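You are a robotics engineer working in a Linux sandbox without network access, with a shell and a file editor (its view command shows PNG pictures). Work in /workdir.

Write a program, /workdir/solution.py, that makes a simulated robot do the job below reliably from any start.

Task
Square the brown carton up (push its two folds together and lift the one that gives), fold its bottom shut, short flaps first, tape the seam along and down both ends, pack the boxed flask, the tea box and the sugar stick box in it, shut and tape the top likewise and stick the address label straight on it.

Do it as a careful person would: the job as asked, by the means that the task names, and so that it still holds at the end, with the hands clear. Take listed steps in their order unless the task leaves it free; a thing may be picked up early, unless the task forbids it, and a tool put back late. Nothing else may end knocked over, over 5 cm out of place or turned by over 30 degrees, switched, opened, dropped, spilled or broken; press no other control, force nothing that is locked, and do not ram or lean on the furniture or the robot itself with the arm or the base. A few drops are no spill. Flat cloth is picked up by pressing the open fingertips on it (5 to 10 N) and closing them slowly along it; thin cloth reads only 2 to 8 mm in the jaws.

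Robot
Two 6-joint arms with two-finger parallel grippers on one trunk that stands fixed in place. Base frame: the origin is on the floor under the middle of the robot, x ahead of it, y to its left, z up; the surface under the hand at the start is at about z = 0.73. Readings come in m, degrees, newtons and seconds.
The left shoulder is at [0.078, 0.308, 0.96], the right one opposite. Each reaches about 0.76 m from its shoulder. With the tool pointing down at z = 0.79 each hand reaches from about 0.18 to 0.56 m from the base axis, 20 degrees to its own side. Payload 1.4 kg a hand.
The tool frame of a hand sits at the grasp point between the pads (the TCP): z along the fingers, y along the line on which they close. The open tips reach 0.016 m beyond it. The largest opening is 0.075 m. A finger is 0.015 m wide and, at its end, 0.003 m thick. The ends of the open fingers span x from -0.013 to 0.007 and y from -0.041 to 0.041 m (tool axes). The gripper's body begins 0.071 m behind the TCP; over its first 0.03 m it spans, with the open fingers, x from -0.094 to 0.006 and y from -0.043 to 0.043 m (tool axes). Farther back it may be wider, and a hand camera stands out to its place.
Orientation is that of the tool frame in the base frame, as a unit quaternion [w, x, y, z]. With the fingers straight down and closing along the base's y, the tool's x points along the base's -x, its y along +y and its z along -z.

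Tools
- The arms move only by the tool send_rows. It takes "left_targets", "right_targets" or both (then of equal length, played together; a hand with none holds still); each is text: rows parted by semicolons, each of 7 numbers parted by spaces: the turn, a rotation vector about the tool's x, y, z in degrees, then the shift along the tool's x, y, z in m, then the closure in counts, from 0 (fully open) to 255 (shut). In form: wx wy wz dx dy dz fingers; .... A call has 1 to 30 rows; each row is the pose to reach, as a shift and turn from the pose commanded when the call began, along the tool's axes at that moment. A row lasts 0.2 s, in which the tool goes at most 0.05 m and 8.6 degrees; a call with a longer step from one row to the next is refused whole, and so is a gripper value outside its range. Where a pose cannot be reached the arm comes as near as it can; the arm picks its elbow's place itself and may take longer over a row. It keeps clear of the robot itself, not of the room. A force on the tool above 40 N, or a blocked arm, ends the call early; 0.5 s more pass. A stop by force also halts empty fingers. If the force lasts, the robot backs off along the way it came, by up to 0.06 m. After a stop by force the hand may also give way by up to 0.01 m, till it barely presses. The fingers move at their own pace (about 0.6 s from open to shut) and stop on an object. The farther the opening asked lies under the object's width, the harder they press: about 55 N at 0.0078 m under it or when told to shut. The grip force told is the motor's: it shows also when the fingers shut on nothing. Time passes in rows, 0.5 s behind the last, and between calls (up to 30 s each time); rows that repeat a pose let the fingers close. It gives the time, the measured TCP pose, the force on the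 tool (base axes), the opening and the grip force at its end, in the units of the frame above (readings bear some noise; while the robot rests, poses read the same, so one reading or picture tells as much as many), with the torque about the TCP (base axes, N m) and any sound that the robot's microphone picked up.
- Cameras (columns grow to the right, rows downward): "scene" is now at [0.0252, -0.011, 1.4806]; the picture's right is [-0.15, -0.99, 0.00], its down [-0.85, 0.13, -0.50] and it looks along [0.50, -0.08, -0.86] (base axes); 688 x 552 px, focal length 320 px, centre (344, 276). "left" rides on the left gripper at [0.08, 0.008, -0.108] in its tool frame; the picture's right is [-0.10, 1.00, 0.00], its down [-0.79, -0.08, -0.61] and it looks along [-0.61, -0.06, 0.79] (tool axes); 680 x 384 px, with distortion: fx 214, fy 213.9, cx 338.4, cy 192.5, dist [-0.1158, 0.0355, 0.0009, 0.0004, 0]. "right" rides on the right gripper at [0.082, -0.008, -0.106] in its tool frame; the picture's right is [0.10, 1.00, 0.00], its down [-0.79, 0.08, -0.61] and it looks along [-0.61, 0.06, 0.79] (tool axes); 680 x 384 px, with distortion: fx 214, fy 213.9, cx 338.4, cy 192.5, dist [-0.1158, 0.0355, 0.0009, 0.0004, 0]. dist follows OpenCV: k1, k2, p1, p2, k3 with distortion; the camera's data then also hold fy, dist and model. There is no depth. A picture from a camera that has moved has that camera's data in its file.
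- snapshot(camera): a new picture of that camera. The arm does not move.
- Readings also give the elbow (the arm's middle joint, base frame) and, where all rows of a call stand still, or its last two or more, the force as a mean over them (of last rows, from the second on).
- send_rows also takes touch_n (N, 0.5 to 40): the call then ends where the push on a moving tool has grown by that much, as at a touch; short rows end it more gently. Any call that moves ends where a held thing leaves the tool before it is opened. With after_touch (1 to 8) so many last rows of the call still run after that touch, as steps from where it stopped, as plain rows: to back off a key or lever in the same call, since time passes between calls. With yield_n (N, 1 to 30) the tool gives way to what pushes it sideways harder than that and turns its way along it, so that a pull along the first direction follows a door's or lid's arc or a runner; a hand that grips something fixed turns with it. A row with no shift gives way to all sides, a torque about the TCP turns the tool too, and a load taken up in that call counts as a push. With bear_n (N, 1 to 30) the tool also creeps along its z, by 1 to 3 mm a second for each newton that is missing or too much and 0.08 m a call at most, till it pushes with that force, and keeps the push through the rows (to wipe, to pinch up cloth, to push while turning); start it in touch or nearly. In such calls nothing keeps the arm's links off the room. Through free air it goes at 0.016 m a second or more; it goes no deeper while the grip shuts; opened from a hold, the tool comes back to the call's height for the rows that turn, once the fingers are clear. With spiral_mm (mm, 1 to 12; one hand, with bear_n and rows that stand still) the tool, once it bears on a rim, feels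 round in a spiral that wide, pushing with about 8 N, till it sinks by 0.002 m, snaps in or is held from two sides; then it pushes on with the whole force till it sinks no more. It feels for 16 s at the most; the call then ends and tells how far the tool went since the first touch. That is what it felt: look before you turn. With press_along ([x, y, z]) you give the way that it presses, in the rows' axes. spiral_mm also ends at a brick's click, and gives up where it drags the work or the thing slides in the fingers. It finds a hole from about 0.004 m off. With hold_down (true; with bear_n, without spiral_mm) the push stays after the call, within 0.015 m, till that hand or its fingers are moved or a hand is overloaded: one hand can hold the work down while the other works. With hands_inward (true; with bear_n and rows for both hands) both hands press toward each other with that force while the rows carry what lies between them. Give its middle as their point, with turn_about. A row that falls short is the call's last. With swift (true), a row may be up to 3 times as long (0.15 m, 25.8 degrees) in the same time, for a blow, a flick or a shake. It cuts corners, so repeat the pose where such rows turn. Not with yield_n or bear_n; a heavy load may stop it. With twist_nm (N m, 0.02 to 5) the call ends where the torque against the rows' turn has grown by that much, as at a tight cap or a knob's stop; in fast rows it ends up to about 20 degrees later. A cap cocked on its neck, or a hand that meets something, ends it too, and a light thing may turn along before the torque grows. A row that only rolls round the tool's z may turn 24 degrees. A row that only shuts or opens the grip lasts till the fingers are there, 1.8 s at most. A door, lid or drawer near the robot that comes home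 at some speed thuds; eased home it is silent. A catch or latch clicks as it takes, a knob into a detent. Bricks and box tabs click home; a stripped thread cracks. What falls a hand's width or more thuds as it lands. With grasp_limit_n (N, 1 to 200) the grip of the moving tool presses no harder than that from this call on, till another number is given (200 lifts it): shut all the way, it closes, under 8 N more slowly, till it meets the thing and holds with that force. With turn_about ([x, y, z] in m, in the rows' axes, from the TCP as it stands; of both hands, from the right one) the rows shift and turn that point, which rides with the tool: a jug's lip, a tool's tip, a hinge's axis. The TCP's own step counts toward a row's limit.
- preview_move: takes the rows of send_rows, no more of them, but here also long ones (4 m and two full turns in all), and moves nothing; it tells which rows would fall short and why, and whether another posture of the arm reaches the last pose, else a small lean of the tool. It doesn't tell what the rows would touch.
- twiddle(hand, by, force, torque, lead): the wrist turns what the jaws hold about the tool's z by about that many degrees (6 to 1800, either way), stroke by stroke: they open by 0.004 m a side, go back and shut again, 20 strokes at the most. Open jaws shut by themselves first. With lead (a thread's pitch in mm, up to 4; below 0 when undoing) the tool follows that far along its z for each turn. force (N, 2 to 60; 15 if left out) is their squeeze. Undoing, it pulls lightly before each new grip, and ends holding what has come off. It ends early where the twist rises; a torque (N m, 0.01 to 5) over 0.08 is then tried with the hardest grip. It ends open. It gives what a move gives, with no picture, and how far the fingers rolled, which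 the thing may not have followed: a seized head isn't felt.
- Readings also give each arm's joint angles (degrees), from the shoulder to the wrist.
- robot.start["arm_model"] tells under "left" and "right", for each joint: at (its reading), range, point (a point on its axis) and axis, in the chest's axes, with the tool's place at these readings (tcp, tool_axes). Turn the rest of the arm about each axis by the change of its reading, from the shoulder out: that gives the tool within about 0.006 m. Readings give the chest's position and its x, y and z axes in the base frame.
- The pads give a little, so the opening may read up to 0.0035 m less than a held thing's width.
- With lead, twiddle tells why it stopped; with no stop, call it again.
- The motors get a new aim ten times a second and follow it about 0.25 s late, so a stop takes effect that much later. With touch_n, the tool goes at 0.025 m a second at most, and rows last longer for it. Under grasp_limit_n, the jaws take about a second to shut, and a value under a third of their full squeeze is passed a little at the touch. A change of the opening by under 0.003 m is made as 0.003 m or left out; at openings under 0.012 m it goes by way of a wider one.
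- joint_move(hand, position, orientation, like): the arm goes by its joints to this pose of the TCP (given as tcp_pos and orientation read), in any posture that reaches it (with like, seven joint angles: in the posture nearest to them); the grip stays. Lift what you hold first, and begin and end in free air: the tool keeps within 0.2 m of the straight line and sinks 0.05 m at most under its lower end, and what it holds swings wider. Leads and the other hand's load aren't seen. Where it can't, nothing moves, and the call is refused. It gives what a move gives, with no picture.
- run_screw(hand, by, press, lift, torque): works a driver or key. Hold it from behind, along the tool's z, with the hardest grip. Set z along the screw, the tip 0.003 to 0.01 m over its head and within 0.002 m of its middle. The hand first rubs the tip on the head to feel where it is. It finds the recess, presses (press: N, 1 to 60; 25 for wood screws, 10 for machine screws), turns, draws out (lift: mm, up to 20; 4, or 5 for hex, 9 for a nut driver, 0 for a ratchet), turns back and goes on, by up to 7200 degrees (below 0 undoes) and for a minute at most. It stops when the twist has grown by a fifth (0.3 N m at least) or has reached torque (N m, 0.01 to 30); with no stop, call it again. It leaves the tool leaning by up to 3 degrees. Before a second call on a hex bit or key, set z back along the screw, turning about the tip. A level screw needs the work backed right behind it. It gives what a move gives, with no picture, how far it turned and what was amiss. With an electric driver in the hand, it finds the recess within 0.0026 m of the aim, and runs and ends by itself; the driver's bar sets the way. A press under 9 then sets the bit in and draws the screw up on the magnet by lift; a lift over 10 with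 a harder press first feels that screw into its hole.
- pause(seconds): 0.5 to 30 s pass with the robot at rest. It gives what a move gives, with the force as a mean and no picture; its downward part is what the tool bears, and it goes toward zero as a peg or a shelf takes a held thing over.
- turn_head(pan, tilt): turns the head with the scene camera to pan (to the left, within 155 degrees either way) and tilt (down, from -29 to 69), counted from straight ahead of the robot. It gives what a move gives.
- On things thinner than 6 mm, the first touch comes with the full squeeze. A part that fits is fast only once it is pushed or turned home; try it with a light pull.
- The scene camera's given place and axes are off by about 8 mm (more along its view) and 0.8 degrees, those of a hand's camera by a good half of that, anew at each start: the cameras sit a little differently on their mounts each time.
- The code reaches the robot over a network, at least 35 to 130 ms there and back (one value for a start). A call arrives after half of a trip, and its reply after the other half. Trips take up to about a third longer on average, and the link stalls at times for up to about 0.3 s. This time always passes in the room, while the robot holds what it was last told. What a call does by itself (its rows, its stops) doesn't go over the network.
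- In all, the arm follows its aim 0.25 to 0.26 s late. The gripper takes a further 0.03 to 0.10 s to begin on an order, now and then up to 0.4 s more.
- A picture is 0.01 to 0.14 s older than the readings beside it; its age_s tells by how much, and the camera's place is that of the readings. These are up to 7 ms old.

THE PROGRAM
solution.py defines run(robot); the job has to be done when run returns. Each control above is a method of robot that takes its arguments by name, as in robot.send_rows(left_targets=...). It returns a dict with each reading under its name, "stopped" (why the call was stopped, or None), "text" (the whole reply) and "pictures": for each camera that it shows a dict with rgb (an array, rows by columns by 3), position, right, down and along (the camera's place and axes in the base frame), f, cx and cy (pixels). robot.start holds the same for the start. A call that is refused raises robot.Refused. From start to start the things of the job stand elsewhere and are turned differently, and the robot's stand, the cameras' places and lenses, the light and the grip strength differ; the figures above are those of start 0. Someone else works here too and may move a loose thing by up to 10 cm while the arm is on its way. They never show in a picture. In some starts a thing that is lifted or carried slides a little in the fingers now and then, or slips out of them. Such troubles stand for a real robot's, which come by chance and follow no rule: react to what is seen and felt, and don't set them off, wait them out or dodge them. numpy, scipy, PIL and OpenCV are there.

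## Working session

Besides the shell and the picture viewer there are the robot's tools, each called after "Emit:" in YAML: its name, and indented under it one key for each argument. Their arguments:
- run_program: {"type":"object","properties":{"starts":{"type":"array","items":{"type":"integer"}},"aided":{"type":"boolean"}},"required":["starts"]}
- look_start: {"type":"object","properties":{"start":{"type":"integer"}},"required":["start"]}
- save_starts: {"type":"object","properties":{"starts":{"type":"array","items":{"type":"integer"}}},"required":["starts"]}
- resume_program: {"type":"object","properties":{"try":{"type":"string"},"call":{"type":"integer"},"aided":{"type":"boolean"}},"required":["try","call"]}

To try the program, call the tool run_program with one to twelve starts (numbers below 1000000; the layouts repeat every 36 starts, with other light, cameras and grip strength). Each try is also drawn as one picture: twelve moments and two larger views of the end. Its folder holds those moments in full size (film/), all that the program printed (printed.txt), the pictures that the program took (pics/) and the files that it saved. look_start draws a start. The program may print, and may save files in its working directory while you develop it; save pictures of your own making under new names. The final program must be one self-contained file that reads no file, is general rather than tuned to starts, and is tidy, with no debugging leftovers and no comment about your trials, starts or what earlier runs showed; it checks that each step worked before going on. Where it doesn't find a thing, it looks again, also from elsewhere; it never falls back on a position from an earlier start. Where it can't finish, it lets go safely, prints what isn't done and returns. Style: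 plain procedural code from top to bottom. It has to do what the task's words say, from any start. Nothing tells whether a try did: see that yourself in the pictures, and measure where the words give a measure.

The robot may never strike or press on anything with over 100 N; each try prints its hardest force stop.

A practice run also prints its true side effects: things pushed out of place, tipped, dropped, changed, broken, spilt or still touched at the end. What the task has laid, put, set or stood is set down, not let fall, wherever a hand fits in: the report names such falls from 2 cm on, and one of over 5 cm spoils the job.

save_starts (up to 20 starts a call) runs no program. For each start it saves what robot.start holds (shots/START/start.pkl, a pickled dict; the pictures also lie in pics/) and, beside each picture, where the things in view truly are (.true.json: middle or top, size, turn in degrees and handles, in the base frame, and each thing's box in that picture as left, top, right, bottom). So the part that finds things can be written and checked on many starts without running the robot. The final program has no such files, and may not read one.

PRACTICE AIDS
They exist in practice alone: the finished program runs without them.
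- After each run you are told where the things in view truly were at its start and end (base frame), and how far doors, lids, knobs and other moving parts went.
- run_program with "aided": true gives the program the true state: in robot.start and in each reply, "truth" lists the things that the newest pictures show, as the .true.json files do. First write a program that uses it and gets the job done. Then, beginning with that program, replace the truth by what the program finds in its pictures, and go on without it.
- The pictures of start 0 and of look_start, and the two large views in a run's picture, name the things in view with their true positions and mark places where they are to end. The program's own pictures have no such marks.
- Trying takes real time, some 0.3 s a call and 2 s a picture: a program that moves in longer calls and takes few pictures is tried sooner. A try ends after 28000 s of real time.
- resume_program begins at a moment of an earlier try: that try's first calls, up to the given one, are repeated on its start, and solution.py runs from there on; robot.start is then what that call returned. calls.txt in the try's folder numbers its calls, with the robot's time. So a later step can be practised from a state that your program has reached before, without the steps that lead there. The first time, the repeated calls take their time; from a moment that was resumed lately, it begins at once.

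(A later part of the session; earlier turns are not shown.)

```bash
cd /workdir; cat src/2_vision.py
```

```text
# ---------------------------------------------------------------- pictures

# Colours are logarithms of red/green and blue/green, counted from the table's.
NEUTRAL = (0.18, -0.13)
BROWN = (0.38, -0.43)
ORANGE = (0.62, -0.73)
RED = (1.22, -0.14)
PLATE = block((0.039, 0, 0.87), (0.238, 0.856, 0))
FINGERS = [np.array(part) / 1000 for part in (
    [[5.6, -38.3, 16], [4.2, -41.2, 16], [-6.1, -37.5, 13.6], [-39.5, -37.5, -32.6], [7, -43.9, -12.8]],
    [[-39.5, -37.5, -32.6], [7, -43.9, -12.8], [7, -64.1, -61.7]],
    [[5, 37.7, 16], [4.8, 40.1, 16], [-7.4, 37.5, 14.9], [-39.7, 37.5, -36], [7, 43.9, -13.2]],
    [[-39.7, 37.5, -36], [7, 43.9, -13.2], [7, 59.4, -50.5], [7, 59.5, -70]])]


def project(view, points):
    d = (points - view["position"]) @ view["axes"]
    return view["middle"] + view["f"] * d[..., :2] / np.maximum(d[..., 2:], 0.02)


def on_level(view, pixels, z):
    rays = np.c_[(pixels - view["middle"]) / view["f"], np.ones(len(pixels))] @ view["axes"].T
    return view["position"] + rays * (z - view["position"][2]) / rays[:, 2:]


def corrected(view, error):
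    """The view of a camera that is shifted and turned on its mount."""
    return dict(view, position=view["position"] + view["axes"] @ error[:3], axes=view["axes"] @ Rotation.from_rotvec(error[3:]).as_matrix())


def carried(view, old, new):
    """The view of a camera that rides along from one pose of the tool to another."""
    R = new[1] @ old[1].T
    return dict(view, position=new[0] + R @ (view["position"] - old[0]), axes=R @ view["axes"])


def develop(picture, camera):
    """A picture without distortion and its colours, where the robot's readings place it."""
    rgb = np.asarray(picture["rgb"])
    if picture.get("dist") is not None:
        lens = np.array([[picture["f"], 0, picture["cx"]], [0, picture["fy"], picture["cy"]], [0, 0, 1]])
        rgb = cv2.undistort(rgb, lens, np.array(picture["dist"], float))
    light = np.log(cv2.GaussianBlur(rgb.astype(np.float32), (0, 0), 0.7) + 1)
    colour = np.dstack([light[..., 0] - light[..., 1], light[..., 2] - light[..., 1], light[..., 1]])
    if camera not in STATE["table colour"]:
        bright = colour[colour[..., 2] > np.percentile(colour[..., 2], 30)]
        blueness = bright[:, 1] - bright[:, 0]
        STATE["table colour"][camera] = np.median(bright[blueness > np.percentile(blueness, 95) - 0.08], axis=0)
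    return {"rgb": rgb, "colour": colour - STATE["table colour"][camera], "f": picture["f"], "position": np.array(picture["position"]),
            "axes": np.column_stack([picture[k] for k in ("right", "down", "along")]),
            "middle": np.array([picture["cx"], picture["cy"]]) - 0.5}


def look(camera="scene"):
    """A new picture, from where the camera truly is, with the parts marked that the arms hide."""
    STATE["last"] = STATE["robot"].snapshot(camera=camera)
    view = corrected(develop(STATE["last"]["pictures"][camera], camera), STATE["mount"][camera])
    if camera in HANDS:
        view = carried(view, read_pose(camera), pose(camera))
    arms = np.zeros(view["rgb"].shape[:2], np.uint8)
    for hand in HANDS:
        middles, radii = present_body(hand)
        middles, radii = np.vstack([middles, np.linspace(root(hand), middles[0], 6)]), np.r_[radii, np.full(6, 0.06)]
        for pixel, depth, radius in zip(project(view, middles), (middles - view["position"]) @ view["axes"][:, 2], radii):
            if depth > 0.05:
                cv2.circle(arms, (int(pixel[0]), int(pixel[1])), int(view["f"] * (radius + 0.02) / depth), 1, -1)
    grey = (distance(view, NEUTRAL) < 0.13) | (view["colour"][..., 2] < -1.6)
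    solid = cv2.morphologyEx((grey * arms).astype(np.uint8), cv2.MORPH_OPEN, np.ones((4, 4)))
    return dict(view, hidden=cv2.dilate(solid, np.ones((5, 5))) > 0)


def distance(view, colour):
    return np.hypot(view["colour"][..., 0] - colour[0], view["colour"][..., 1] - colour[1])


def tinted(view, colour):
    """Evidence for a colour: +1 on it, -1 on the table and on grey, NaN on other colours and behind the arms."""
    length = np.hypot(*colour)
    along = view["colour"][..., :2] @ colour / length
    aside = view["colour"][..., :2] @ (colour[1], -colour[0]) / length
    other = (np.abs(aside) > 0.16 + 0.1 * length) & (distance(view, NEUTRAL) > 0.13)
    return np.where(other | view["hidden"], np.nan, np.clip(2 * along / length - 1, -1, 1)).astype(np.float32)


def without_print(evidence, width):
    """Evidence with its holes of up to this width left out."""
    filled = cv2.morphologyEx(cv2.morphologyEx((evidence > 0).astype(np.uint8), cv2.MORPH_OPEN, np.ones((2, 2))), cv2.MORPH_CLOSE, np.ones((width, width)))
    return np.where((cv2.erode(filled, np.ones((5, 5))) > 0) & ~(evidence > 0.5), 0.5, evidence)


def in_front(view, points):
    return ((points - view["position"]) @ view["axes"][:, 2]).min() > 0.03


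def outline(view, parts):
    mask = np.zeros(view["rgb"].shape[:2], np.uint8)
    for part in parts:
        if in_front(view, part):
            cv2.fillConvexPoly(mask, cv2.convexHull(np.round(16 * project(view, part)).astype(np.int32)), 1, shift=4)
    return mask


def edge_points(view, parts, evidence, reach):
    """Where the evidence steps down near the outline of the parts: the two corners of each edge, the place between
    them, the outward direction and the pixel."""
    uv, first, spots = project(view, np.concatenate(parts)), 0, [np.zeros((0, 3))]
    for part in parts:
        hull = first + cv2.convexHull(uv[first:first + len(part)].astype(np.float32), returnPoints=False)[:, 0]
        first += len(part)
        for i, j in zip(hull, np.roll(hull, -1)) if in_front(view, part) else ():
            count = min(int(np.linalg.norm(uv[j] - uv[i]) / 2.5), 60)
            spots.append(np.c_[np.full(count, i), np.full(count, j), (np.arange(count) + 0.5) / max(count, 1)])
    i, j, part = np.concatenate(spots).T
    i, j, part = i.astype(int), j.astype(int), part[:, None]
    along = (uv[j] - uv[i]) / np.linalg.norm(uv[j] - uv[i], axis=1)[:, None]
    out = along[:, ::-1] * [1, -1]
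    at = uv[i] + part * (uv[j] - uv[i])
    outer = map_coordinates(outline(view, parts), (at + 1.8 * out).T[::-1], order=0, cval=1) == 0
    i, j, part, along, out, at = (a[outer] for a in (i, j, part, along, out, at))
    offsets = np.arange(-reach - 2, reach + 2.1, 0.25)
    across = at[:, None] + offsets[:, None] * out[:, None]
    line = np.mean([map_coordinates(evidence, (across + k * along[:, None]).T[::-1], order=1, cval=np.nan).T for k in (-1, 0, 1)], axis=0)
    step = np.nan_to_num(sum(line[:, 8 - k:len(offsets) - 8 - k] - line[:, 8 + k:len(offsets) - 8 + k] for k in (2, 4, 6, 8)) / 8)
    best = (step * (1 - 0.3 * (offsets[8:-8] / reach) ** 2)).argmax(1)
    keep = (step.max(1) > 0.3) & (best > 0) & (best < step.shape[1] - 1)
    return [a[keep] for a in (i, j, part, out, at + offsets[8 + best][:, None] * out)]


def fit(scenes, guess, spread, reaches=(10, 6, 3, 2)):
    """Moves a model till its outline lies on the steps of the evidence. scenes(x) gives, for each picture, the view,
    the model's convex parts and the evidence. Returns x and how many points of the outline agree with it."""
    x, spread = np.array(guess, float), np.array(spread, float)
    for reach in reaches:
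        found = [edge_points(*scene, reach) for scene in scenes(x)]

        def misfit(x):
            gaps = []
            for (view, parts, _), (i, j, part, out, at) in zip(scenes(x), found):
                uv = project(view, np.concatenate(parts))
                gaps.append(((uv[i] + part * (uv[j] - uv[i]) - at) * out).sum(1))
            return np.concatenate(gaps)

        gaps, step = misfit(x), np.zeros(len(x))
        slopes = np.column_stack([(misfit(x + 0.01 * change) - gaps) / 0.01 for change in np.diag(spread)])
        for scale in (1, 0.5, 0.25, 0.25, 0.25):
            weights = 1 / (1 + ((gaps + slopes @ step) / (scale * reach)) ** 2) / max(reach, 3) ** 2
            step = -np.linalg.solve(slopes.T * weights @ slopes + np.eye(len(x)), slopes.T * weights @ gaps + (x - guess) / spread)
        x = x + step * spread
    return x, int((np.abs(gaps + slopes @ step) < 1).sum())


def climb(view, model, evidence, guess, spread):
    """Shifts a model till it covers as much of the evidence as it can. Returns what it covers and its parameters."""
    evidence = np.nan_to_num(evidence)

    def cover(x):
        mask = outline(view, model(x))
        left, top, width, height = cv2.boundingRect(mask)
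        window = np.s_[top:top + height, left:left + width]
        return (evidence[window] * mask[window]).sum() - 3 * (((x - guess) / spread) ** 2).sum()

    x = np.array(guess, float)
    best = cover(x)
    for scale in (1, 0.5, 0.25, 0.12):
        for _ in range(8):
            before = best
            for change in np.vstack([np.diag(spread), -np.diag(spread)]) * scale:
                score = cover(x + change)
                if score > best:
                    best, x = score, x + change
            if best == before:
                break
    return best, x


def locate(view, model, evidence, guesses, spread):
    """The parameters of a model that suit a picture best, and how well they do: 1 for a whole and sharp match."""
    spread = np.array(spread, float)
    x = max((climb(view, model, evidence, np.array(guess, float), spread) for guess in guesses), key=lambda found: found[0])[1]
    x = fit(lambda x: [(view, model(x), evidence)], x, spread)[0]
    mask = outline(view, model(x))
    width = int(np.sqrt(mask.sum()) / 8) * 2 + 5
    band = np.ones((width, width))
    inside, around = evidence[mask > cv2.erode(mask, band)], evidence[cv2.dilate(mask, band) > mask]
    if min(np.isfinite(inside).sum() - 0.3 * len(inside), np.isfinite(around).sum() - 0.3 * len(around)) <= 0:
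        return x, 0.0
    return x, (np.nanmean(inside) - np.nanmean(around)) / 2


def blobs(view, evidence, z, count=2):
    """Where the largest patches of evidence lie over the table, taken to be at the height z."""
    mask = cv2.morphologyEx((np.nan_to_num(evidence) > 0).astype(np.uint8), cv2.MORPH_CLOSE, np.ones((5, 5)))
    _, _, stats, middles = cv2.connectedComponentsWithStats(cv2.morphologyEx(mask, cv2.MORPH_OPEN, np.ones((3, 3))))
    spots = on_level(view, middles[1:], z)[np.argsort(-stats[1:, cv2.CC_STAT_AREA]), :2]
    near, left = STATE["edges"]
    return spots[(spots[:, 0] > near - 0.05) & (spots[:, 0] < 1.05) & (spots[:, 1] < left + 0.05) & (spots[:, 1] > -0.9)][:count]


# ---------------------------------------------------------------- the things

BOXES = {"flask": ((0.17, 0.054, 0.054), (-0.13, 0.07)), "tea": ((0.115, 0.052, 0.042), (-0.27, -0.46)), "sugar": ((0.11, 0.045, 0.035), (0.63, 0.07))}
ROLL = np.array([[0.033 + 0.055 * cos(a), 0.0075 + 0.055 * sin(a), w] for a in range(0, 360, 20) for w in (-0.024, 0.024)])
GUN = [ROLL, block((-0.09, -0.018, 0), (0.126, 0.022, 0.03))]
LABEL = block((-0.026, 0, 0.075), (0.114, 0.076, 0))
LEAFLET = np.array([[-0.0965, -0.21, 0], [-0.0965, 0.21, 0], [0.06, -0.21, 0.265], [0.06, 0.21, 0.265]])
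FLAT = [np.array([[u + du, v, np.interp(v, (0.035, 0.203), (0.0135, 0.0055))] for du in (0, 0.091) for v in strip])
        for u in (-0.1365, -0.0455, 0.0455) for strip in ((0.203, 0.12), (0.12, 0.035), (0.035, -0.045), (-0.045, -0.125), (-0.125, -0.203))]


def shape(name, view):
    """A thing's parts in its own frame, the evidence for it in a picture, its size and the yaws at which to look for it."""
    light = np.where(view["hidden"], np.nan, view["colour"][..., 2])
    if name in BOXES:
        size, colour = BOXES[name]
        size = THINGS[name][2] if name in THINGS else size
        return [block((0, 0, size[2] / 2), size)], without_print(tinted(view, colour), 7), size, range(0, 180, 45)
    if name == "gun":
        warm = np.maximum(view["colour"][..., :2] @ (1.0, -1.0) - 0.3, 2 * view["colour"][..., 0] - 1.2)
        warm = np.where(np.isnan(light) | (distance(view, BROWN) < 0.12), np.nan, np.clip(3 * warm - 1.5, -1, 1))
        return [part + 0.029 * Z for part in GUN], warm, (0.307, 0.125, 0.058), range(0, 360, 45)
    if name == "feeder":
        dark = np.where(distance(view, NEUTRAL) < 0.12, 1, np.clip(-2.5 * light - 1.2, -1, 1))
        dark = np.where(np.isnan(light) | (distance(view, (0.08, -0.04)) > 0.2) | (view["colour"][..., 0] < -0.06), -1, dark)
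        return [block((0, 0, 0.0375), (0.118, 0.12, 0.075)), LABEL], dark, (0.118, 0.12, 0.075), (-20, 20)
    if name == "leaflet":
        white = np.where(distance(view, NEUTRAL) < 0.1, np.clip(8 * light - 2.4, -1, 1), -1)
        return [LEAFLET], without_print(np.where(np.isnan(light), np.nan, white), 31), (0.193, 0.42, 0.265), (-15, 15)
    return FLAT, tinted(view, BROWN), (0.273, 0.413, 0.014), (-20, 20)


def find(name, view):
    """Looks for a thing near where it was, then anywhere on the table, and notes its place. Tells whether it is seen."""
    parts, evidence, size, yaws = shape(name, view)
    spread = (0.02, 0.02, 12)
    x, match = None, 0
    if name in THINGS:
        centre, yaw, _ = THINGS[name]
        x, match = locate(view, lambda x: posed(parts, *x), evidence, [(*centre[:2], yaw)], spread)
    if match < 0.6:
        guesses = [(*spot, yaw) for spot in blobs(view, evidence, TABLE + size[2] / 2) for yaw in yaws]
        if guesses:
            x, match = max((x, match), locate(view, lambda x: posed(parts, *x), evidence, guesses, spread), key=lambda found: found[1])
    STATE.setdefault("match", {})[name] = match
    if match > 0.5:
        THINGS[name] = (on_table(*x[:2]), wrap(x[2]), size)
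    return match > 0.5


def find_edges(view):
    """The x of the table's near edge and the y of its left edge."""
    blue = ((distance(view, (0, 0)) < 0.07) & (view["colour"][..., 2] > -0.45)).astype(np.uint8)
    _, labels, stats, _ = cv2.connectedComponentsWithStats(cv2.morphologyEx(blue, cv2.MORPH_OPEN, np.ones((3, 3))))
    spots = on_level(view, np.argwhere(labels == 1 + stats[1:, cv2.CC_STAT_AREA].argmax())[:, ::-1], TABLE)
    STATE["edges"] = np.percentile(spots[:, 0], 0.5), np.percentile(spots[:, 1], 99.7)


def survey(*needed):
    """Notes anew where all loose things are. Where a needed one isn't seen, looks again with the hands aside and the head turned."""
    for pan in (None, -10, 15, -35):
        if pan is not None:
            rest(*[hand for hand in HANDS if not ARMS[hand]["held"] and not ARMS[hand]["way"][3].any()])
            STATE["robot"].turn_head(pan=pan, tilt=62)
        view = look()
        seen = [name for name in sorted({*THINGS, *needed} - {"carton"}) if find(name, view)]
        if pan is not None:
            STATE["robot"].turn_head(pan=-10, tilt=62)
        if set(needed) <= set(seen):
            return view
    raise Trouble("can't find the " + " and the ".join(sorted(set(needed) - set(seen))))


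# ---------------------------------------------------------------- the carton

# A standing carton's yaw points to its far long wall; a lying one's along its flaps, from the near ones to the far ones.
RIM = {"bottom up": 0.187, "upright": 0.105}
LYING = {"lying": (0.273, 0.247, 0.177), "on end": (0.193, 0.177, 0.247)}
FLAP = 0.085
OPEN, SHUT = (0, 0, 0, 0), (90, 90, 90, 90)


def carton_parts(form, shear, folds):
    """The walls and the upper flaps (left, near, right, far), which are folded inward by these angles."""
    if form in LYING:
        walls = block((0, 0, LYING[form][2] / 2), LYING[form])
        return [walls + np.outer(walls[:, 2], sin(shear) * Y + (cos(shear) - 1) * Z)]
    rim = np.array([[x, y + x * sin(shear), RIM[form]] for x, y in ((0.0885, 0.1235), (-0.0885, 0.1235), (-0.0885, -0.1235), (0.0885, -0.1235))])
    parts = [np.vstack([rim, rim * [1, 1, 0]])]
    for a, b, fold in zip(rim, np.roll(rim, -1, axis=0), folds):
        edge = FLAP * (cos(fold) * Z + sin(fold) * np.cross(Z, b - a) / np.linalg.norm(b - a))
        parts.append(np.array([a, b, a + edge, b + edge]))
    return parts


def carton_at(form, place, folds=OPEN):
    size = LYING[form] if form in LYING else (0.177, 0.247, RIM[form] + 0.004 + FLAP * cos(min(*folds, 90)))
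    return on_table(*place[0][:2]), place[1], size


def note_carton(form, place, folds=OPEN):
    THINGS["carton"] = carton_at(form, place, folds)
    STATE.update(form=form, folds=np.array(folds, float))


def on_rim(form, place):
    return on_table(*place[0][:2]) + RIM.get(form, 0) * Z, place[1]


def find_carton(folds=None, loose=4):
    """Looks for the carton where it should be, then wider, and notes how it stands. Its flaps should be within about
    `loose` of `folds`. Returns the middle of its rim (of its footprint while it lies) and its yaw."""
    form, (centre, yaw, size) = STATE["form"], THINGS["carton"]
    folds = STATE["folds"] if folds is None else folds
    spread = (0.02, 0.02, 12, 2 if "bottom" in STATE["taped"] else 15 if form == "lying" else 5) + (loose,) * 4
    for wide in (False, True):
        view = look()
        evidence, places = tinted(view, BROWN), [(*centre[:2], yaw)]
        if wide:
            places += [(*spot, yaw + more) for spot in blobs(view, evidence, TABLE + size[2] / 2, 1) for more in (-30, 0, 30)]
        x, match = locate(view, lambda x: posed(carton_parts(form, x[3], x[4:]), *x[:3]), evidence,
                          [(*place, 0, *folds) for place in places], spread)
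        STATE.setdefault("match", {})["carton"] = match
        if match > 0.7:
            note_carton(form, (x[:2], x[2]), x[4:])
            STATE["shear"] = x[3]
            return on_rim(form, THINGS["carton"])
    raise Trouble("the carton isn't seen " + form)


# ---------------------------------------------------------------- calibration

LOOKS = {"left": [((0.30, 0.12, 0.90), (-25, 85, 0)), ((0.42, 0.10, 0.88), (-40, 60, 0)), ((0.40, 0.20, 0.90), (20, 75, 0)),
                  ((0.42, 0.05, 0.90), (-75, 35, 50)), ((0.42, 0.05, 0.90), (-60, 30, -60))],
         "right": [((0.30, -0.30, 0.90), (20, 85, 0)), ((0.42, -0.25, 0.88), (5, 55, 0)), ((0.40, -0.45, 0.90), (30, 70, 0)),
                   ((0.43, -0.28, 0.88), (55, 46, 0)), ((0.42, -0.22, 0.90), (20, 30, -90))]}


def calibrate_scene():
    """Finds how the scene camera sits on its mount from the outline of the robot's own base plate."""
    STATE["robot"].turn_head(pan=-10, tilt=62)
    view = look()
    dark = -2 * np.exp(2 * view["colour"][..., 2])
    error, agree = fit(lambda x: [(corrected(view, x), [PLATE], dark)], np.zeros(6), (0.01, 0.01, 0.02, 0.02, 0.02, 0.02), (14, 7, 4, 2, 2))
    check(agree > 60, "the base plate isn't seen")
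    STATE["mount"]["scene"] = STATE["mount"]["scene"] + error
    find_edges(corrected(view, error))


def take_looks(hand):
    """Pictures of the things from several postures, each with the pose at which it was taken."""
    looks = []
    for p, angles in LOOKS[hand]:
        travel(hand, way(p, tool(*angles), WIDE))
        looks.append((look(hand), joints(hand), pose(hand)))
    rest(hand)
    return looks


def calibrate_arm(hand, looks, home):
    """Finds the hand camera's place from the fingers in its pictures, then the offsets of the joints from the things in them.
    The readings' position is about true in the posture `home`."""
    view, _, (p, R) = looks[0]
    light = np.log(cv2.GaussianBlur(np.max([v["rgb"].mean(2) for v, _, _ in looks], axis=0), (0, 0), 0.7) + 1)
    dark = 1 - (np.clip(light - np.median(light[300:330, 300:380]), 0.15, 0.75) - 0.15) / 0.3
    fingers = [p + (part * [1, SIDE[hand], 1]) @ R.T for part in FINGERS]
    mount = fit(lambda x: [(corrected(view, np.r_[x, 0, 0, 0]), fingers, dark)], np.zeros(3), np.full(3, 0.005), (24, 16, 10, 5, 3, 2))[0]
    marks = []
    for view, q, at in looks:
        for name in (*BOXES, "flat"):
            parts, evidence = shape(name, view)[:2]
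            marks.append((posed(parts, *THINGS[name][0][:2], THINGS[name][1]), evidence))

    def shift(x):
        return forward(hand, home)[0][4] - forward(hand, home + x[:6])[0][4] + x[6:9]

    def scenes(x):
        views = []
        for view, q, at in looks:
            points, axes = forward(hand, q + x[:6])
            views += [carried(corrected(view, np.r_[mount, x[9:]]), at, (points[4] + shift(x), axes))] * 4
        return [(view, *mark) for view, mark in zip(views, marks)]

    x, agree = fit(scenes, np.zeros(12), (0.7, 0.7, 0.7, 2.5, 2.5, 2.5) + (0.002,) * 3 + (0.005,) * 3, (24, 16, 10, 6, 3, 2))
    check(agree > 300, "the %s hand's pictures don't match the scene" % hand)
    STATE["mount"][hand] = np.r_[mount, x[9:]]
    STATE.setdefault("match", {})[hand] = agree
    ARMS[hand].update(offset=x[:6], shift=shift(x))
    ARMS[hand]["way"] = way(*pose(hand), WIDE)


def get_bearings():
    rest(*HANDS)
    STATE["table colour"].clear()
    calibrate_scene()
    THINGS.clear()
    names = (*BOXES, "flat", "gun", "feeder", "leaflet")
    survey(*names)
    for hand in HANDS:
        if not ARMS[hand]["offset"].any():
            before, looks = dict(THINGS), take_looks(hand)
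            survey(*names)
            check(all(apart(before[name], THINGS[name]) < 0.015 for name in (*BOXES, "flat")), "something was moved")
            calibrate_arm(hand, looks, ARMS[hand]["home"])
```

```bash
cd /workdir; cat src/3_things.py src/4_erect.py
```

```text
# ---------------------------------------------------------------- moving loose things

# A grasp is a thing's name with the TCP's place and the tool's axes in the thing's own frame.
WEIGHT = {"flask": 2.5, "tea": 0.7, "sugar": 1.0, "gun": 3.8}
GUN_BALLS = np.array([[0.033, 0.0075, 0.029, 0.06], [0.1, -0.035, 0.029, 0.036], [0.135, -0.045, 0.029, 0.03],
                      [-0.09, -0.018, 0.029, 0.02], [-0.135, -0.018, 0.029, 0.02]])
HANDLE = np.array([-0.052, -0.018, 0.026])
FOR_TAPING = ("gun", HANDLE, tool(180, 105))


def box_grasp(name, pitch, ahead):
    return name, np.array([ahead, 0, THINGS[name][2][2] - 0.004]), tool(0, pitch)


def holding(grasp, origin, axes, width=0.0, borne=1.0, push=(0, 0, 0), at=(0, 0, 0)):
    """The way that puts a grasped thing's frame at `origin`, bears part of its weight and pushes at its point `at`."""
    name, spot, grip = grasp
    weight, balance = borne * WEIGHT[name] * Z, np.array([0.02 * (name == "gun"), 0, 0.025])
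    twist = np.cross(axes @ (balance - spot), weight) + np.cross(axes @ (at - spot), push)
    return way(origin + axes @ spot, axes @ grip, width, weight + push, twist=twist)


def over(grasp, place, rise, width=0.0, borne=0.0):
    return holding(grasp, place[0] + rise * Z, turn(Z, place[1]), width, borne)


def cover(grasp):
    """Balls, in the tool's axes, that cover a grasped thing."""
    name, spot, grip = grasp
    balls = GUN_BALLS
    if name in BOXES:
        length, width, height = THINGS[name][2]
        balls = np.array([[x, 0, height / 2, 0.65 * width] for x in np.linspace(-0.5, 0.5, 4) * (length - width)])
    return [np.c_[(balls[:, :3] - spot) @ grip, balls[:, 3]]]


def grasp_ease(hand, grasp, place, things):
    return ease(hand, [over(grasp, place, rise, WIDE) for rise in (0, 0.06)], things)


def pick_up(hand, grasp, yaw):
    """Takes a thing, whose yaw is counted as `yaw`, and lifts it a little."""
    name = grasp[0]
    place = THINGS[name] = (THINGS[name][0], yaw, THINGS[name][2])
    travel(hand, over(grasp, place, 0.06, WIDE))
    check(find(name, look(hand)) and apart(place, THINGS[name]) < 0.025, "the %s isn't where it was" % name)
    place = THINGS[name]
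    move(hand, over(grasp, place, 0.04, WIDE), speed=0.1)
    trim(hand)
    move(hand, over(grasp, place, 0, WIDE), speed=0.08)
    check(lag(hand)[2] < 0.01, "the fingers don't get down beside the " + name)
    move(hand, over(grasp, place, 0), grasp_limit_n=200 if name == "gun" else 14)
    check(opening(hand) > 0.015, "the %s isn't in the jaws" % name)
    ARMS[hand].update(held=cover(grasp), grasp=grasp, source=THINGS.pop(name))
    move(hand, over(grasp, place, 0.01, borne=1), over(grasp, place, 0.05, borne=1), speed=0.08)


def put_down(hand, place):
    grasp = ARMS[hand]["grasp"]
    travel(hand, over(grasp, place, 0.05, borne=1))
    move(hand, over(grasp, place, 0.02, borne=1), speed=0.1)
    trim(hand)
    move(hand, over(grasp, place, 0, borne=1), over(grasp, place, -0.004), speed=0.05)
    width = min(opening(hand) + 0.025, WIDE)
    ARMS[hand]["held"] = []
    THINGS[grasp[0]] = (*place[:2], ARMS[hand]["source"][2])
    move(hand, over(grasp, place, 0, width))
    move(hand, over(grasp, place, 0.07, width), speed=0.1)


def shift_gun(goal):
    """Moves the gun from its handle's end, from where the wrist can turn it far."""
    things = obstacles("gun")
    grasps = [("gun", HANDLE, tool(0, pitch)) for pitch in (65, 75, 55, 85, 45, 95, 38)]
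    grasp = max(grasps, key=lambda grasp: min(grasp_ease("right", grasp, place, things) for place in (THINGS["gun"], goal)))
    pick_up("right", grasp, THINGS["gun"][1])
    put_down("right", goal)


def dragging(place, top, rise=0.0, push=(0, 0, 0)):
    R, tip = tool(place[1], 80), on_table(*place[0][:2]) + (top + rise) * Z
    return way(tip - R @ TIP, R, WIDE, push, tip)


def drag(start, goal, top, press):
    """Slides the carton over the table with the open fingertips pressed on its top."""
    travel("right", dragging(start, top, 0.05))
    move("right", dragging(start, top, 0.015), speed=0.08)
    trim("right")
    shift = (goal[0] - start[0]) * [1, 1, 0]
    pull = 0.45 * press * shift / max(np.linalg.norm(shift), 0.02)
    move("right", dragging(start, top), dragging(start, top, 0, -press * Z), speed=0.05)
    move("right", *[dragging(blend(start, goal, part), top, 0, pull - press * Z) for part in (0, 0.25, 0.5, 0.75, 1)], speed=0.06, spin=20)
    move("right", dragging(goal, top, 0, -press * Z), dragging(goal, top), dragging(goal, top, 0.06), speed=0.08)


# ---------------------------------------------------------------- squaring and turning the carton

SPAN = 0.41
FINGER_SIDE = np.array([0, 0.007, 0.006])


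def at_left_fold(flat, out=0.0, rise=0.0, push=0.0, down=0.0):
    centre, yaw = flat[:2]
    R = turn(Z, yaw) @ turn(X, -47) @ turn(Y, -20) @ tool(0, 90)
    tip = centre + (SPAN / 2 + out) * heading(yaw + 90) + rise * Z
    return way(tip - R @ TIP, R, 0, -push * heading(yaw + 90) - down * Z)


def at_right_fold(flat, span, tilt, lean, push=0.0, slope=0.0):
    """The side of the shut fingers `span` from the left fold, on a line tilted up from the table, pushing toward it."""
    centre, yaw = flat[:2]
    v = heading(yaw + 90)
    R = turn(Z, yaw) @ turn(X, -lean) @ turn(Y, -np.interp(lean, (20, 40), (8, 22))) @ tool(0, 90)
    point = centre + (SPAN / 2 - span * cos(tilt)) * v + (0.008 + span * sin(tilt)) * Z
    return way(point - R @ FINGER_SIDE, R, 0, push * (cos(tilt + slope) * v - sin(tilt + slope) * Z), point)


def opened_to(flat, angle):
    """Leads the right fold to where the walls stand at this angle."""
    across, up = 0.237 + 0.167 * cos(angle), 0.167 * sin(angle)
    tilt = np.degrees(np.arctan2(up, across))
    return at_right_fold(flat, np.hypot(across, up), tilt, np.interp(angle, (70, 105, 125), (15, 33, 40)), 3,
                         np.interp(angle, (90, 120), (0, 85 - tilt)))


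def tube_of(flat):
    return flat[0] + 0.085 * heading(flat[1] + 90), flat[1]


def squaring_ease(flat, things):
    return min(ease("left", [at_left_fold(flat, 0.02), at_left_fold(flat, 0.02, 0.08), at_left_fold(flat, 0, 0, 9, 9)], things),
               ease("right", [at_right_fold(flat, SPAN + 0.025, 0, -15), at_right_fold(flat, SPAN, 30, 21, 28),
                              opened_to(flat, 105), opened_to(flat, 150)], things))


def pop_open(flat):
    """Pushes the two folds together and lifts the right one till the walls part. Returns where the carton then lies."""
    yaw, v = flat[1], heading(flat[1] + 90)
    travel("left", at_left_fold(flat, 0.02, 0.06))
    travel("right", at_right_fold(flat, SPAN + 0.025, 8, -15))
    follow({"left": [at_left_fold(flat, 0.02, 0.02)], "right": [at_right_fold(flat, SPAN + 0.025, 3, -15)]}, speed=0.1, grasp_limit_n=200)
    trim(*HANDS)
    follow({"left": [at_left_fold(flat, 0.02, 0, 0, 3)], "right": [at_right_fold(flat, SPAN + 0.025, -0.3, -15)]}, speed=0.04)
    follow({"left": [at_left_fold(flat, 0, 0, 4, 4)], "right": [at_right_fold(flat, SPAN, -0.3, -15, 6, 8)]}, speed=0.04)
    untrim(*HANDS)
    fold = point_of("right", FINGER_SIDE) + SPAN * v
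    out = (point_of("left", TIP) - fold) @ v
    check(-0.015 < out < 0.03, "the fingers aren't at the folds")
    flat = (flat[0] + ((fold - flat[0]) @ v - SPAN / 2) * v, yaw)
    follow({"left": [at_left_fold(flat, out, 0, 4, 4)],
            "right": [at_right_fold(flat, SPAN, tilt, 1.2 * tilt - 15, 6, -4) for tilt in range(5, 31, 5)]}, speed=0.1)
    for push in range(12, 34, 3):
        follow({"left": [at_left_fold(flat, out, 0, 0.3 * push, 3 + 0.2 * push)] * 6,
                "right": [at_right_fold(flat, SPAN, 30, 21, push)] * 6}, speed=0.08)
        if np.linalg.norm(point_of("right", FINGER_SIDE) - fold) < SPAN - 0.03:
            follow({"left": [at_left_fold(flat, out, 0, 2, 3)], "right": [opened_to(flat, angle) for angle in (80, 90, 105)]}, speed=0.06)
            move("left", at_left_fold(flat, out), at_left_fold(flat, 0.06, 0.04), at_left_fold(flat, 0.16, 0.18))
            return flat
    follow({"left": [at_left_fold(flat, out, 0, 4, 4)], "right": [at_right_fold(flat, SPAN, tilt, 1.2 * tilt - 15, 6) for tilt in (30, 15, 0)]}, speed=0.1)
    raise Trouble("the folds don't give")


def square_carton():
    prepare("flat")
    if apart(THINGS["flat"], PLAN["square"]) > 0.02:
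        drag(THINGS["flat"], PLAN["square"], 0.012, 5)
        THINGS["flat"] = (*PLAN["square"], THINGS["flat"][2])
        rest("right")
        survey("flat")
    flat = pop_open(THINGS["flat"])
    del THINGS["flat"]
    note_carton("lying", tube_of(flat))
    move("right", *[opened_to(flat, angle) for angle in (*range(110, 151, 10), *range(140, 80, -10))], speed=0.06)
    p, R = pose("right")
    move("right", way(p - 0.05 * heading(flat[1] + 90) + 0.05 * Z, R), speed=0.08)
    rest(*HANDS)
    find_carton()
    check(abs(STATE["shear"]) < 20, "the carton isn't square")


def standing_up(form, start, goal, swing, k, pitch, flap, part, rise=0.0, back=0.0, width=0.0):
    """The right hand on the upper near flap of a lying carton, which is tipped by `k` about its far lower edge while that
    edge slides `part` of the way. The hand is pitched by `pitch` and swung by `swing`, the flap raised by `flap`."""
    depth, _, high = LYING[form]
    high -= 0.004
    foot, yaw = blend((on_table(*start[0][:2]) + depth / 2 * heading(start[1]), start[1]), (goal[0] - high / 2 * heading(goal[1]), goal[1]), part)
    hinge = (depth - FLAP) * (sin(k) * Z - cos(k) * X) + high * (cos(k) * Z + sin(k) * X)
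    p = foot + rise * Z + turn(Z, yaw) @ (hinge + (0.07 + back) * (sin(flap) * Z - cos(flap) * X))
    return way(p, turn(Z, yaw) @ turn(Y, pitch) @ tool(swing, 0, -90), width, 0.5 * Z * (k > 0))


def standing_ease(form, start, goal, things):
    """How well the right hand can stand the carton up, and its best swing for that."""
    stages = ((0, 22, 0, 0, 0, 0.05, 0.06), (0, 22, 0, 0), (40, 40, 40, 0.4), (78, 66, 66, 1), (90, 54, 88, 1, 0, 0.05, WIDE))
    return max((ease("right", [standing_up(form, start, goal, swing, *stage) for stage in stages], things) - abs(swing - 20) / 300, swing)
               for swing in (0, 10, 20, 35))


def stand_up(goal):
    """Pinches the upper near flap and stands the carton on its far end. `goal` has the yaw of the way it tips."""
    form, start = STATE["form"], find_carton()
    swing = standing_ease(form, start, goal, obstacles("carton"))[1]

    def at(*stage):
        return standing_up(form, start, goal, swing, *stage)

    travel("right", at(0, 22, 0, 0, 0, 0.05, 0.06))
    move("right", at(0, 22, 0, 0, 0, 0, 0.06), speed=0.1)
    move("right", at(0, 22, 0, 0), grasp_limit_n=15)
    check(opening("right") > 0.0015, "the flap isn't in the jaws")
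    move("right", at(22, 22, 22, 0, 0.004), at(40, 40, 40, 0.4, 0.012), at(55, 55, 55, 0.8, 0.012), at(64, 64, 64, 1, 0.008), speed=0.12, spin=30)
    move("right", at(66, 66, 66, 1, -0.002), at(78, 66, 66, 1, -0.002), speed=0.06, spin=25)
    note_carton(*(("bottom up", goal) if form == "lying" else ("upright", (goal[0], goal[1] + 90))))
    move("right", *[at(78, 66, 72, 1, 0, 0, 0.02)] * 2, at(84, 64, 84, 1, 0, 0, 0.03), at(90, 62, 92, 1, 0, 0, 0.04),
         at(90, 62, 86, 1, 0, 0, WIDE), at(90, 54, 88, 1, 0, 0.05, WIDE), speed=0.06)
    rest("right")
    find_carton()


def stand_bottom_up():
    prepare()
    stand_up(PLAN["shut bottom up"])


def tumbling(hand, start, goal, k, out=0.0, rise=0.0, push=0.0):
    """A hand's outer finger on a long wall at the near end of the bottom-up carton, which is tipped by `k` toward its far end."""
    side = SIDE[hand]
    near, yaw = blend((on_table(*start[0][:2]) + 0.1 * heading(start[1] + 90), start[1] - 90), (goal[0] + 0.04 * heading(goal[1]), goal[1]), min(k / 70, 1))
    outward = side * heading(yaw + 90)
    R = turn(Z, yaw) @ turn(Y, np.interp(k, (0, 90), (22, 84) if side > 0 else (44, 76)) - 90) @ turn(X, -side * 42) @ tool(0, 90)
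    tip = near + (0.2235 * sin(k) + 0.128 * cos(k) + rise) * Z + (0.0885 + out) * outward
    return way(tip - R @ [-0.003, side * WIDE / 2, 0.016], R, WIDE, -push * outward + 0.4 * Z * (k > 0), tip)


def tumbling_ease(start, goal, things):
    stages = ((0, 0.07, 0.07), (0, 0, 0, 5), (45, 0, 0, 5), (90, 0, 0.04, 5), (90, 0.05, 0.03))
    return min(ease(hand, [tumbling(hand, start, goal, *stage) for stage in stages], things) for hand in HANDS)


def lay_on_end():
    """Lifts the near end of the bottom-up carton between both hands till it hangs, and sets it down on its far end."""
    prepare()
    start, goal = find_carton(), PLAN["on end"]

    def at(*stage):
        return lambda hand: tumbling(hand, start, goal, *stage)

    for hand in HANDS:
        travel(hand, at(0, 0.07, 0.07)(hand))
    both(at(0, 0.04), at(0, 0.015), speed=0.12, grasp_limit_n=200)
    trim(*HANDS)
    both(at(0, 0, 0, 5), speed=0.06)
    both(*[at(k, 0, rise, 5) for k, rise in ((10, 0.005), (25, 0.005), (45, 0.005), (60, 0.012), (90, 0.04))], speed=0.08, spin=30)
    both(at(90, 0, -0.008, 5), speed=0.06)
    untrim(*HANDS)
    both(at(90), at(90, 0.02), at(90, 0.05, 0.03), speed=0.1)
    note_carton("on end", goal)
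    rest(*HANDS)
    find_carton()


def stand_upright():
    prepare()
    stand_up((PLAN["pack"][0], PLAN["pack"][1] - 90))
```

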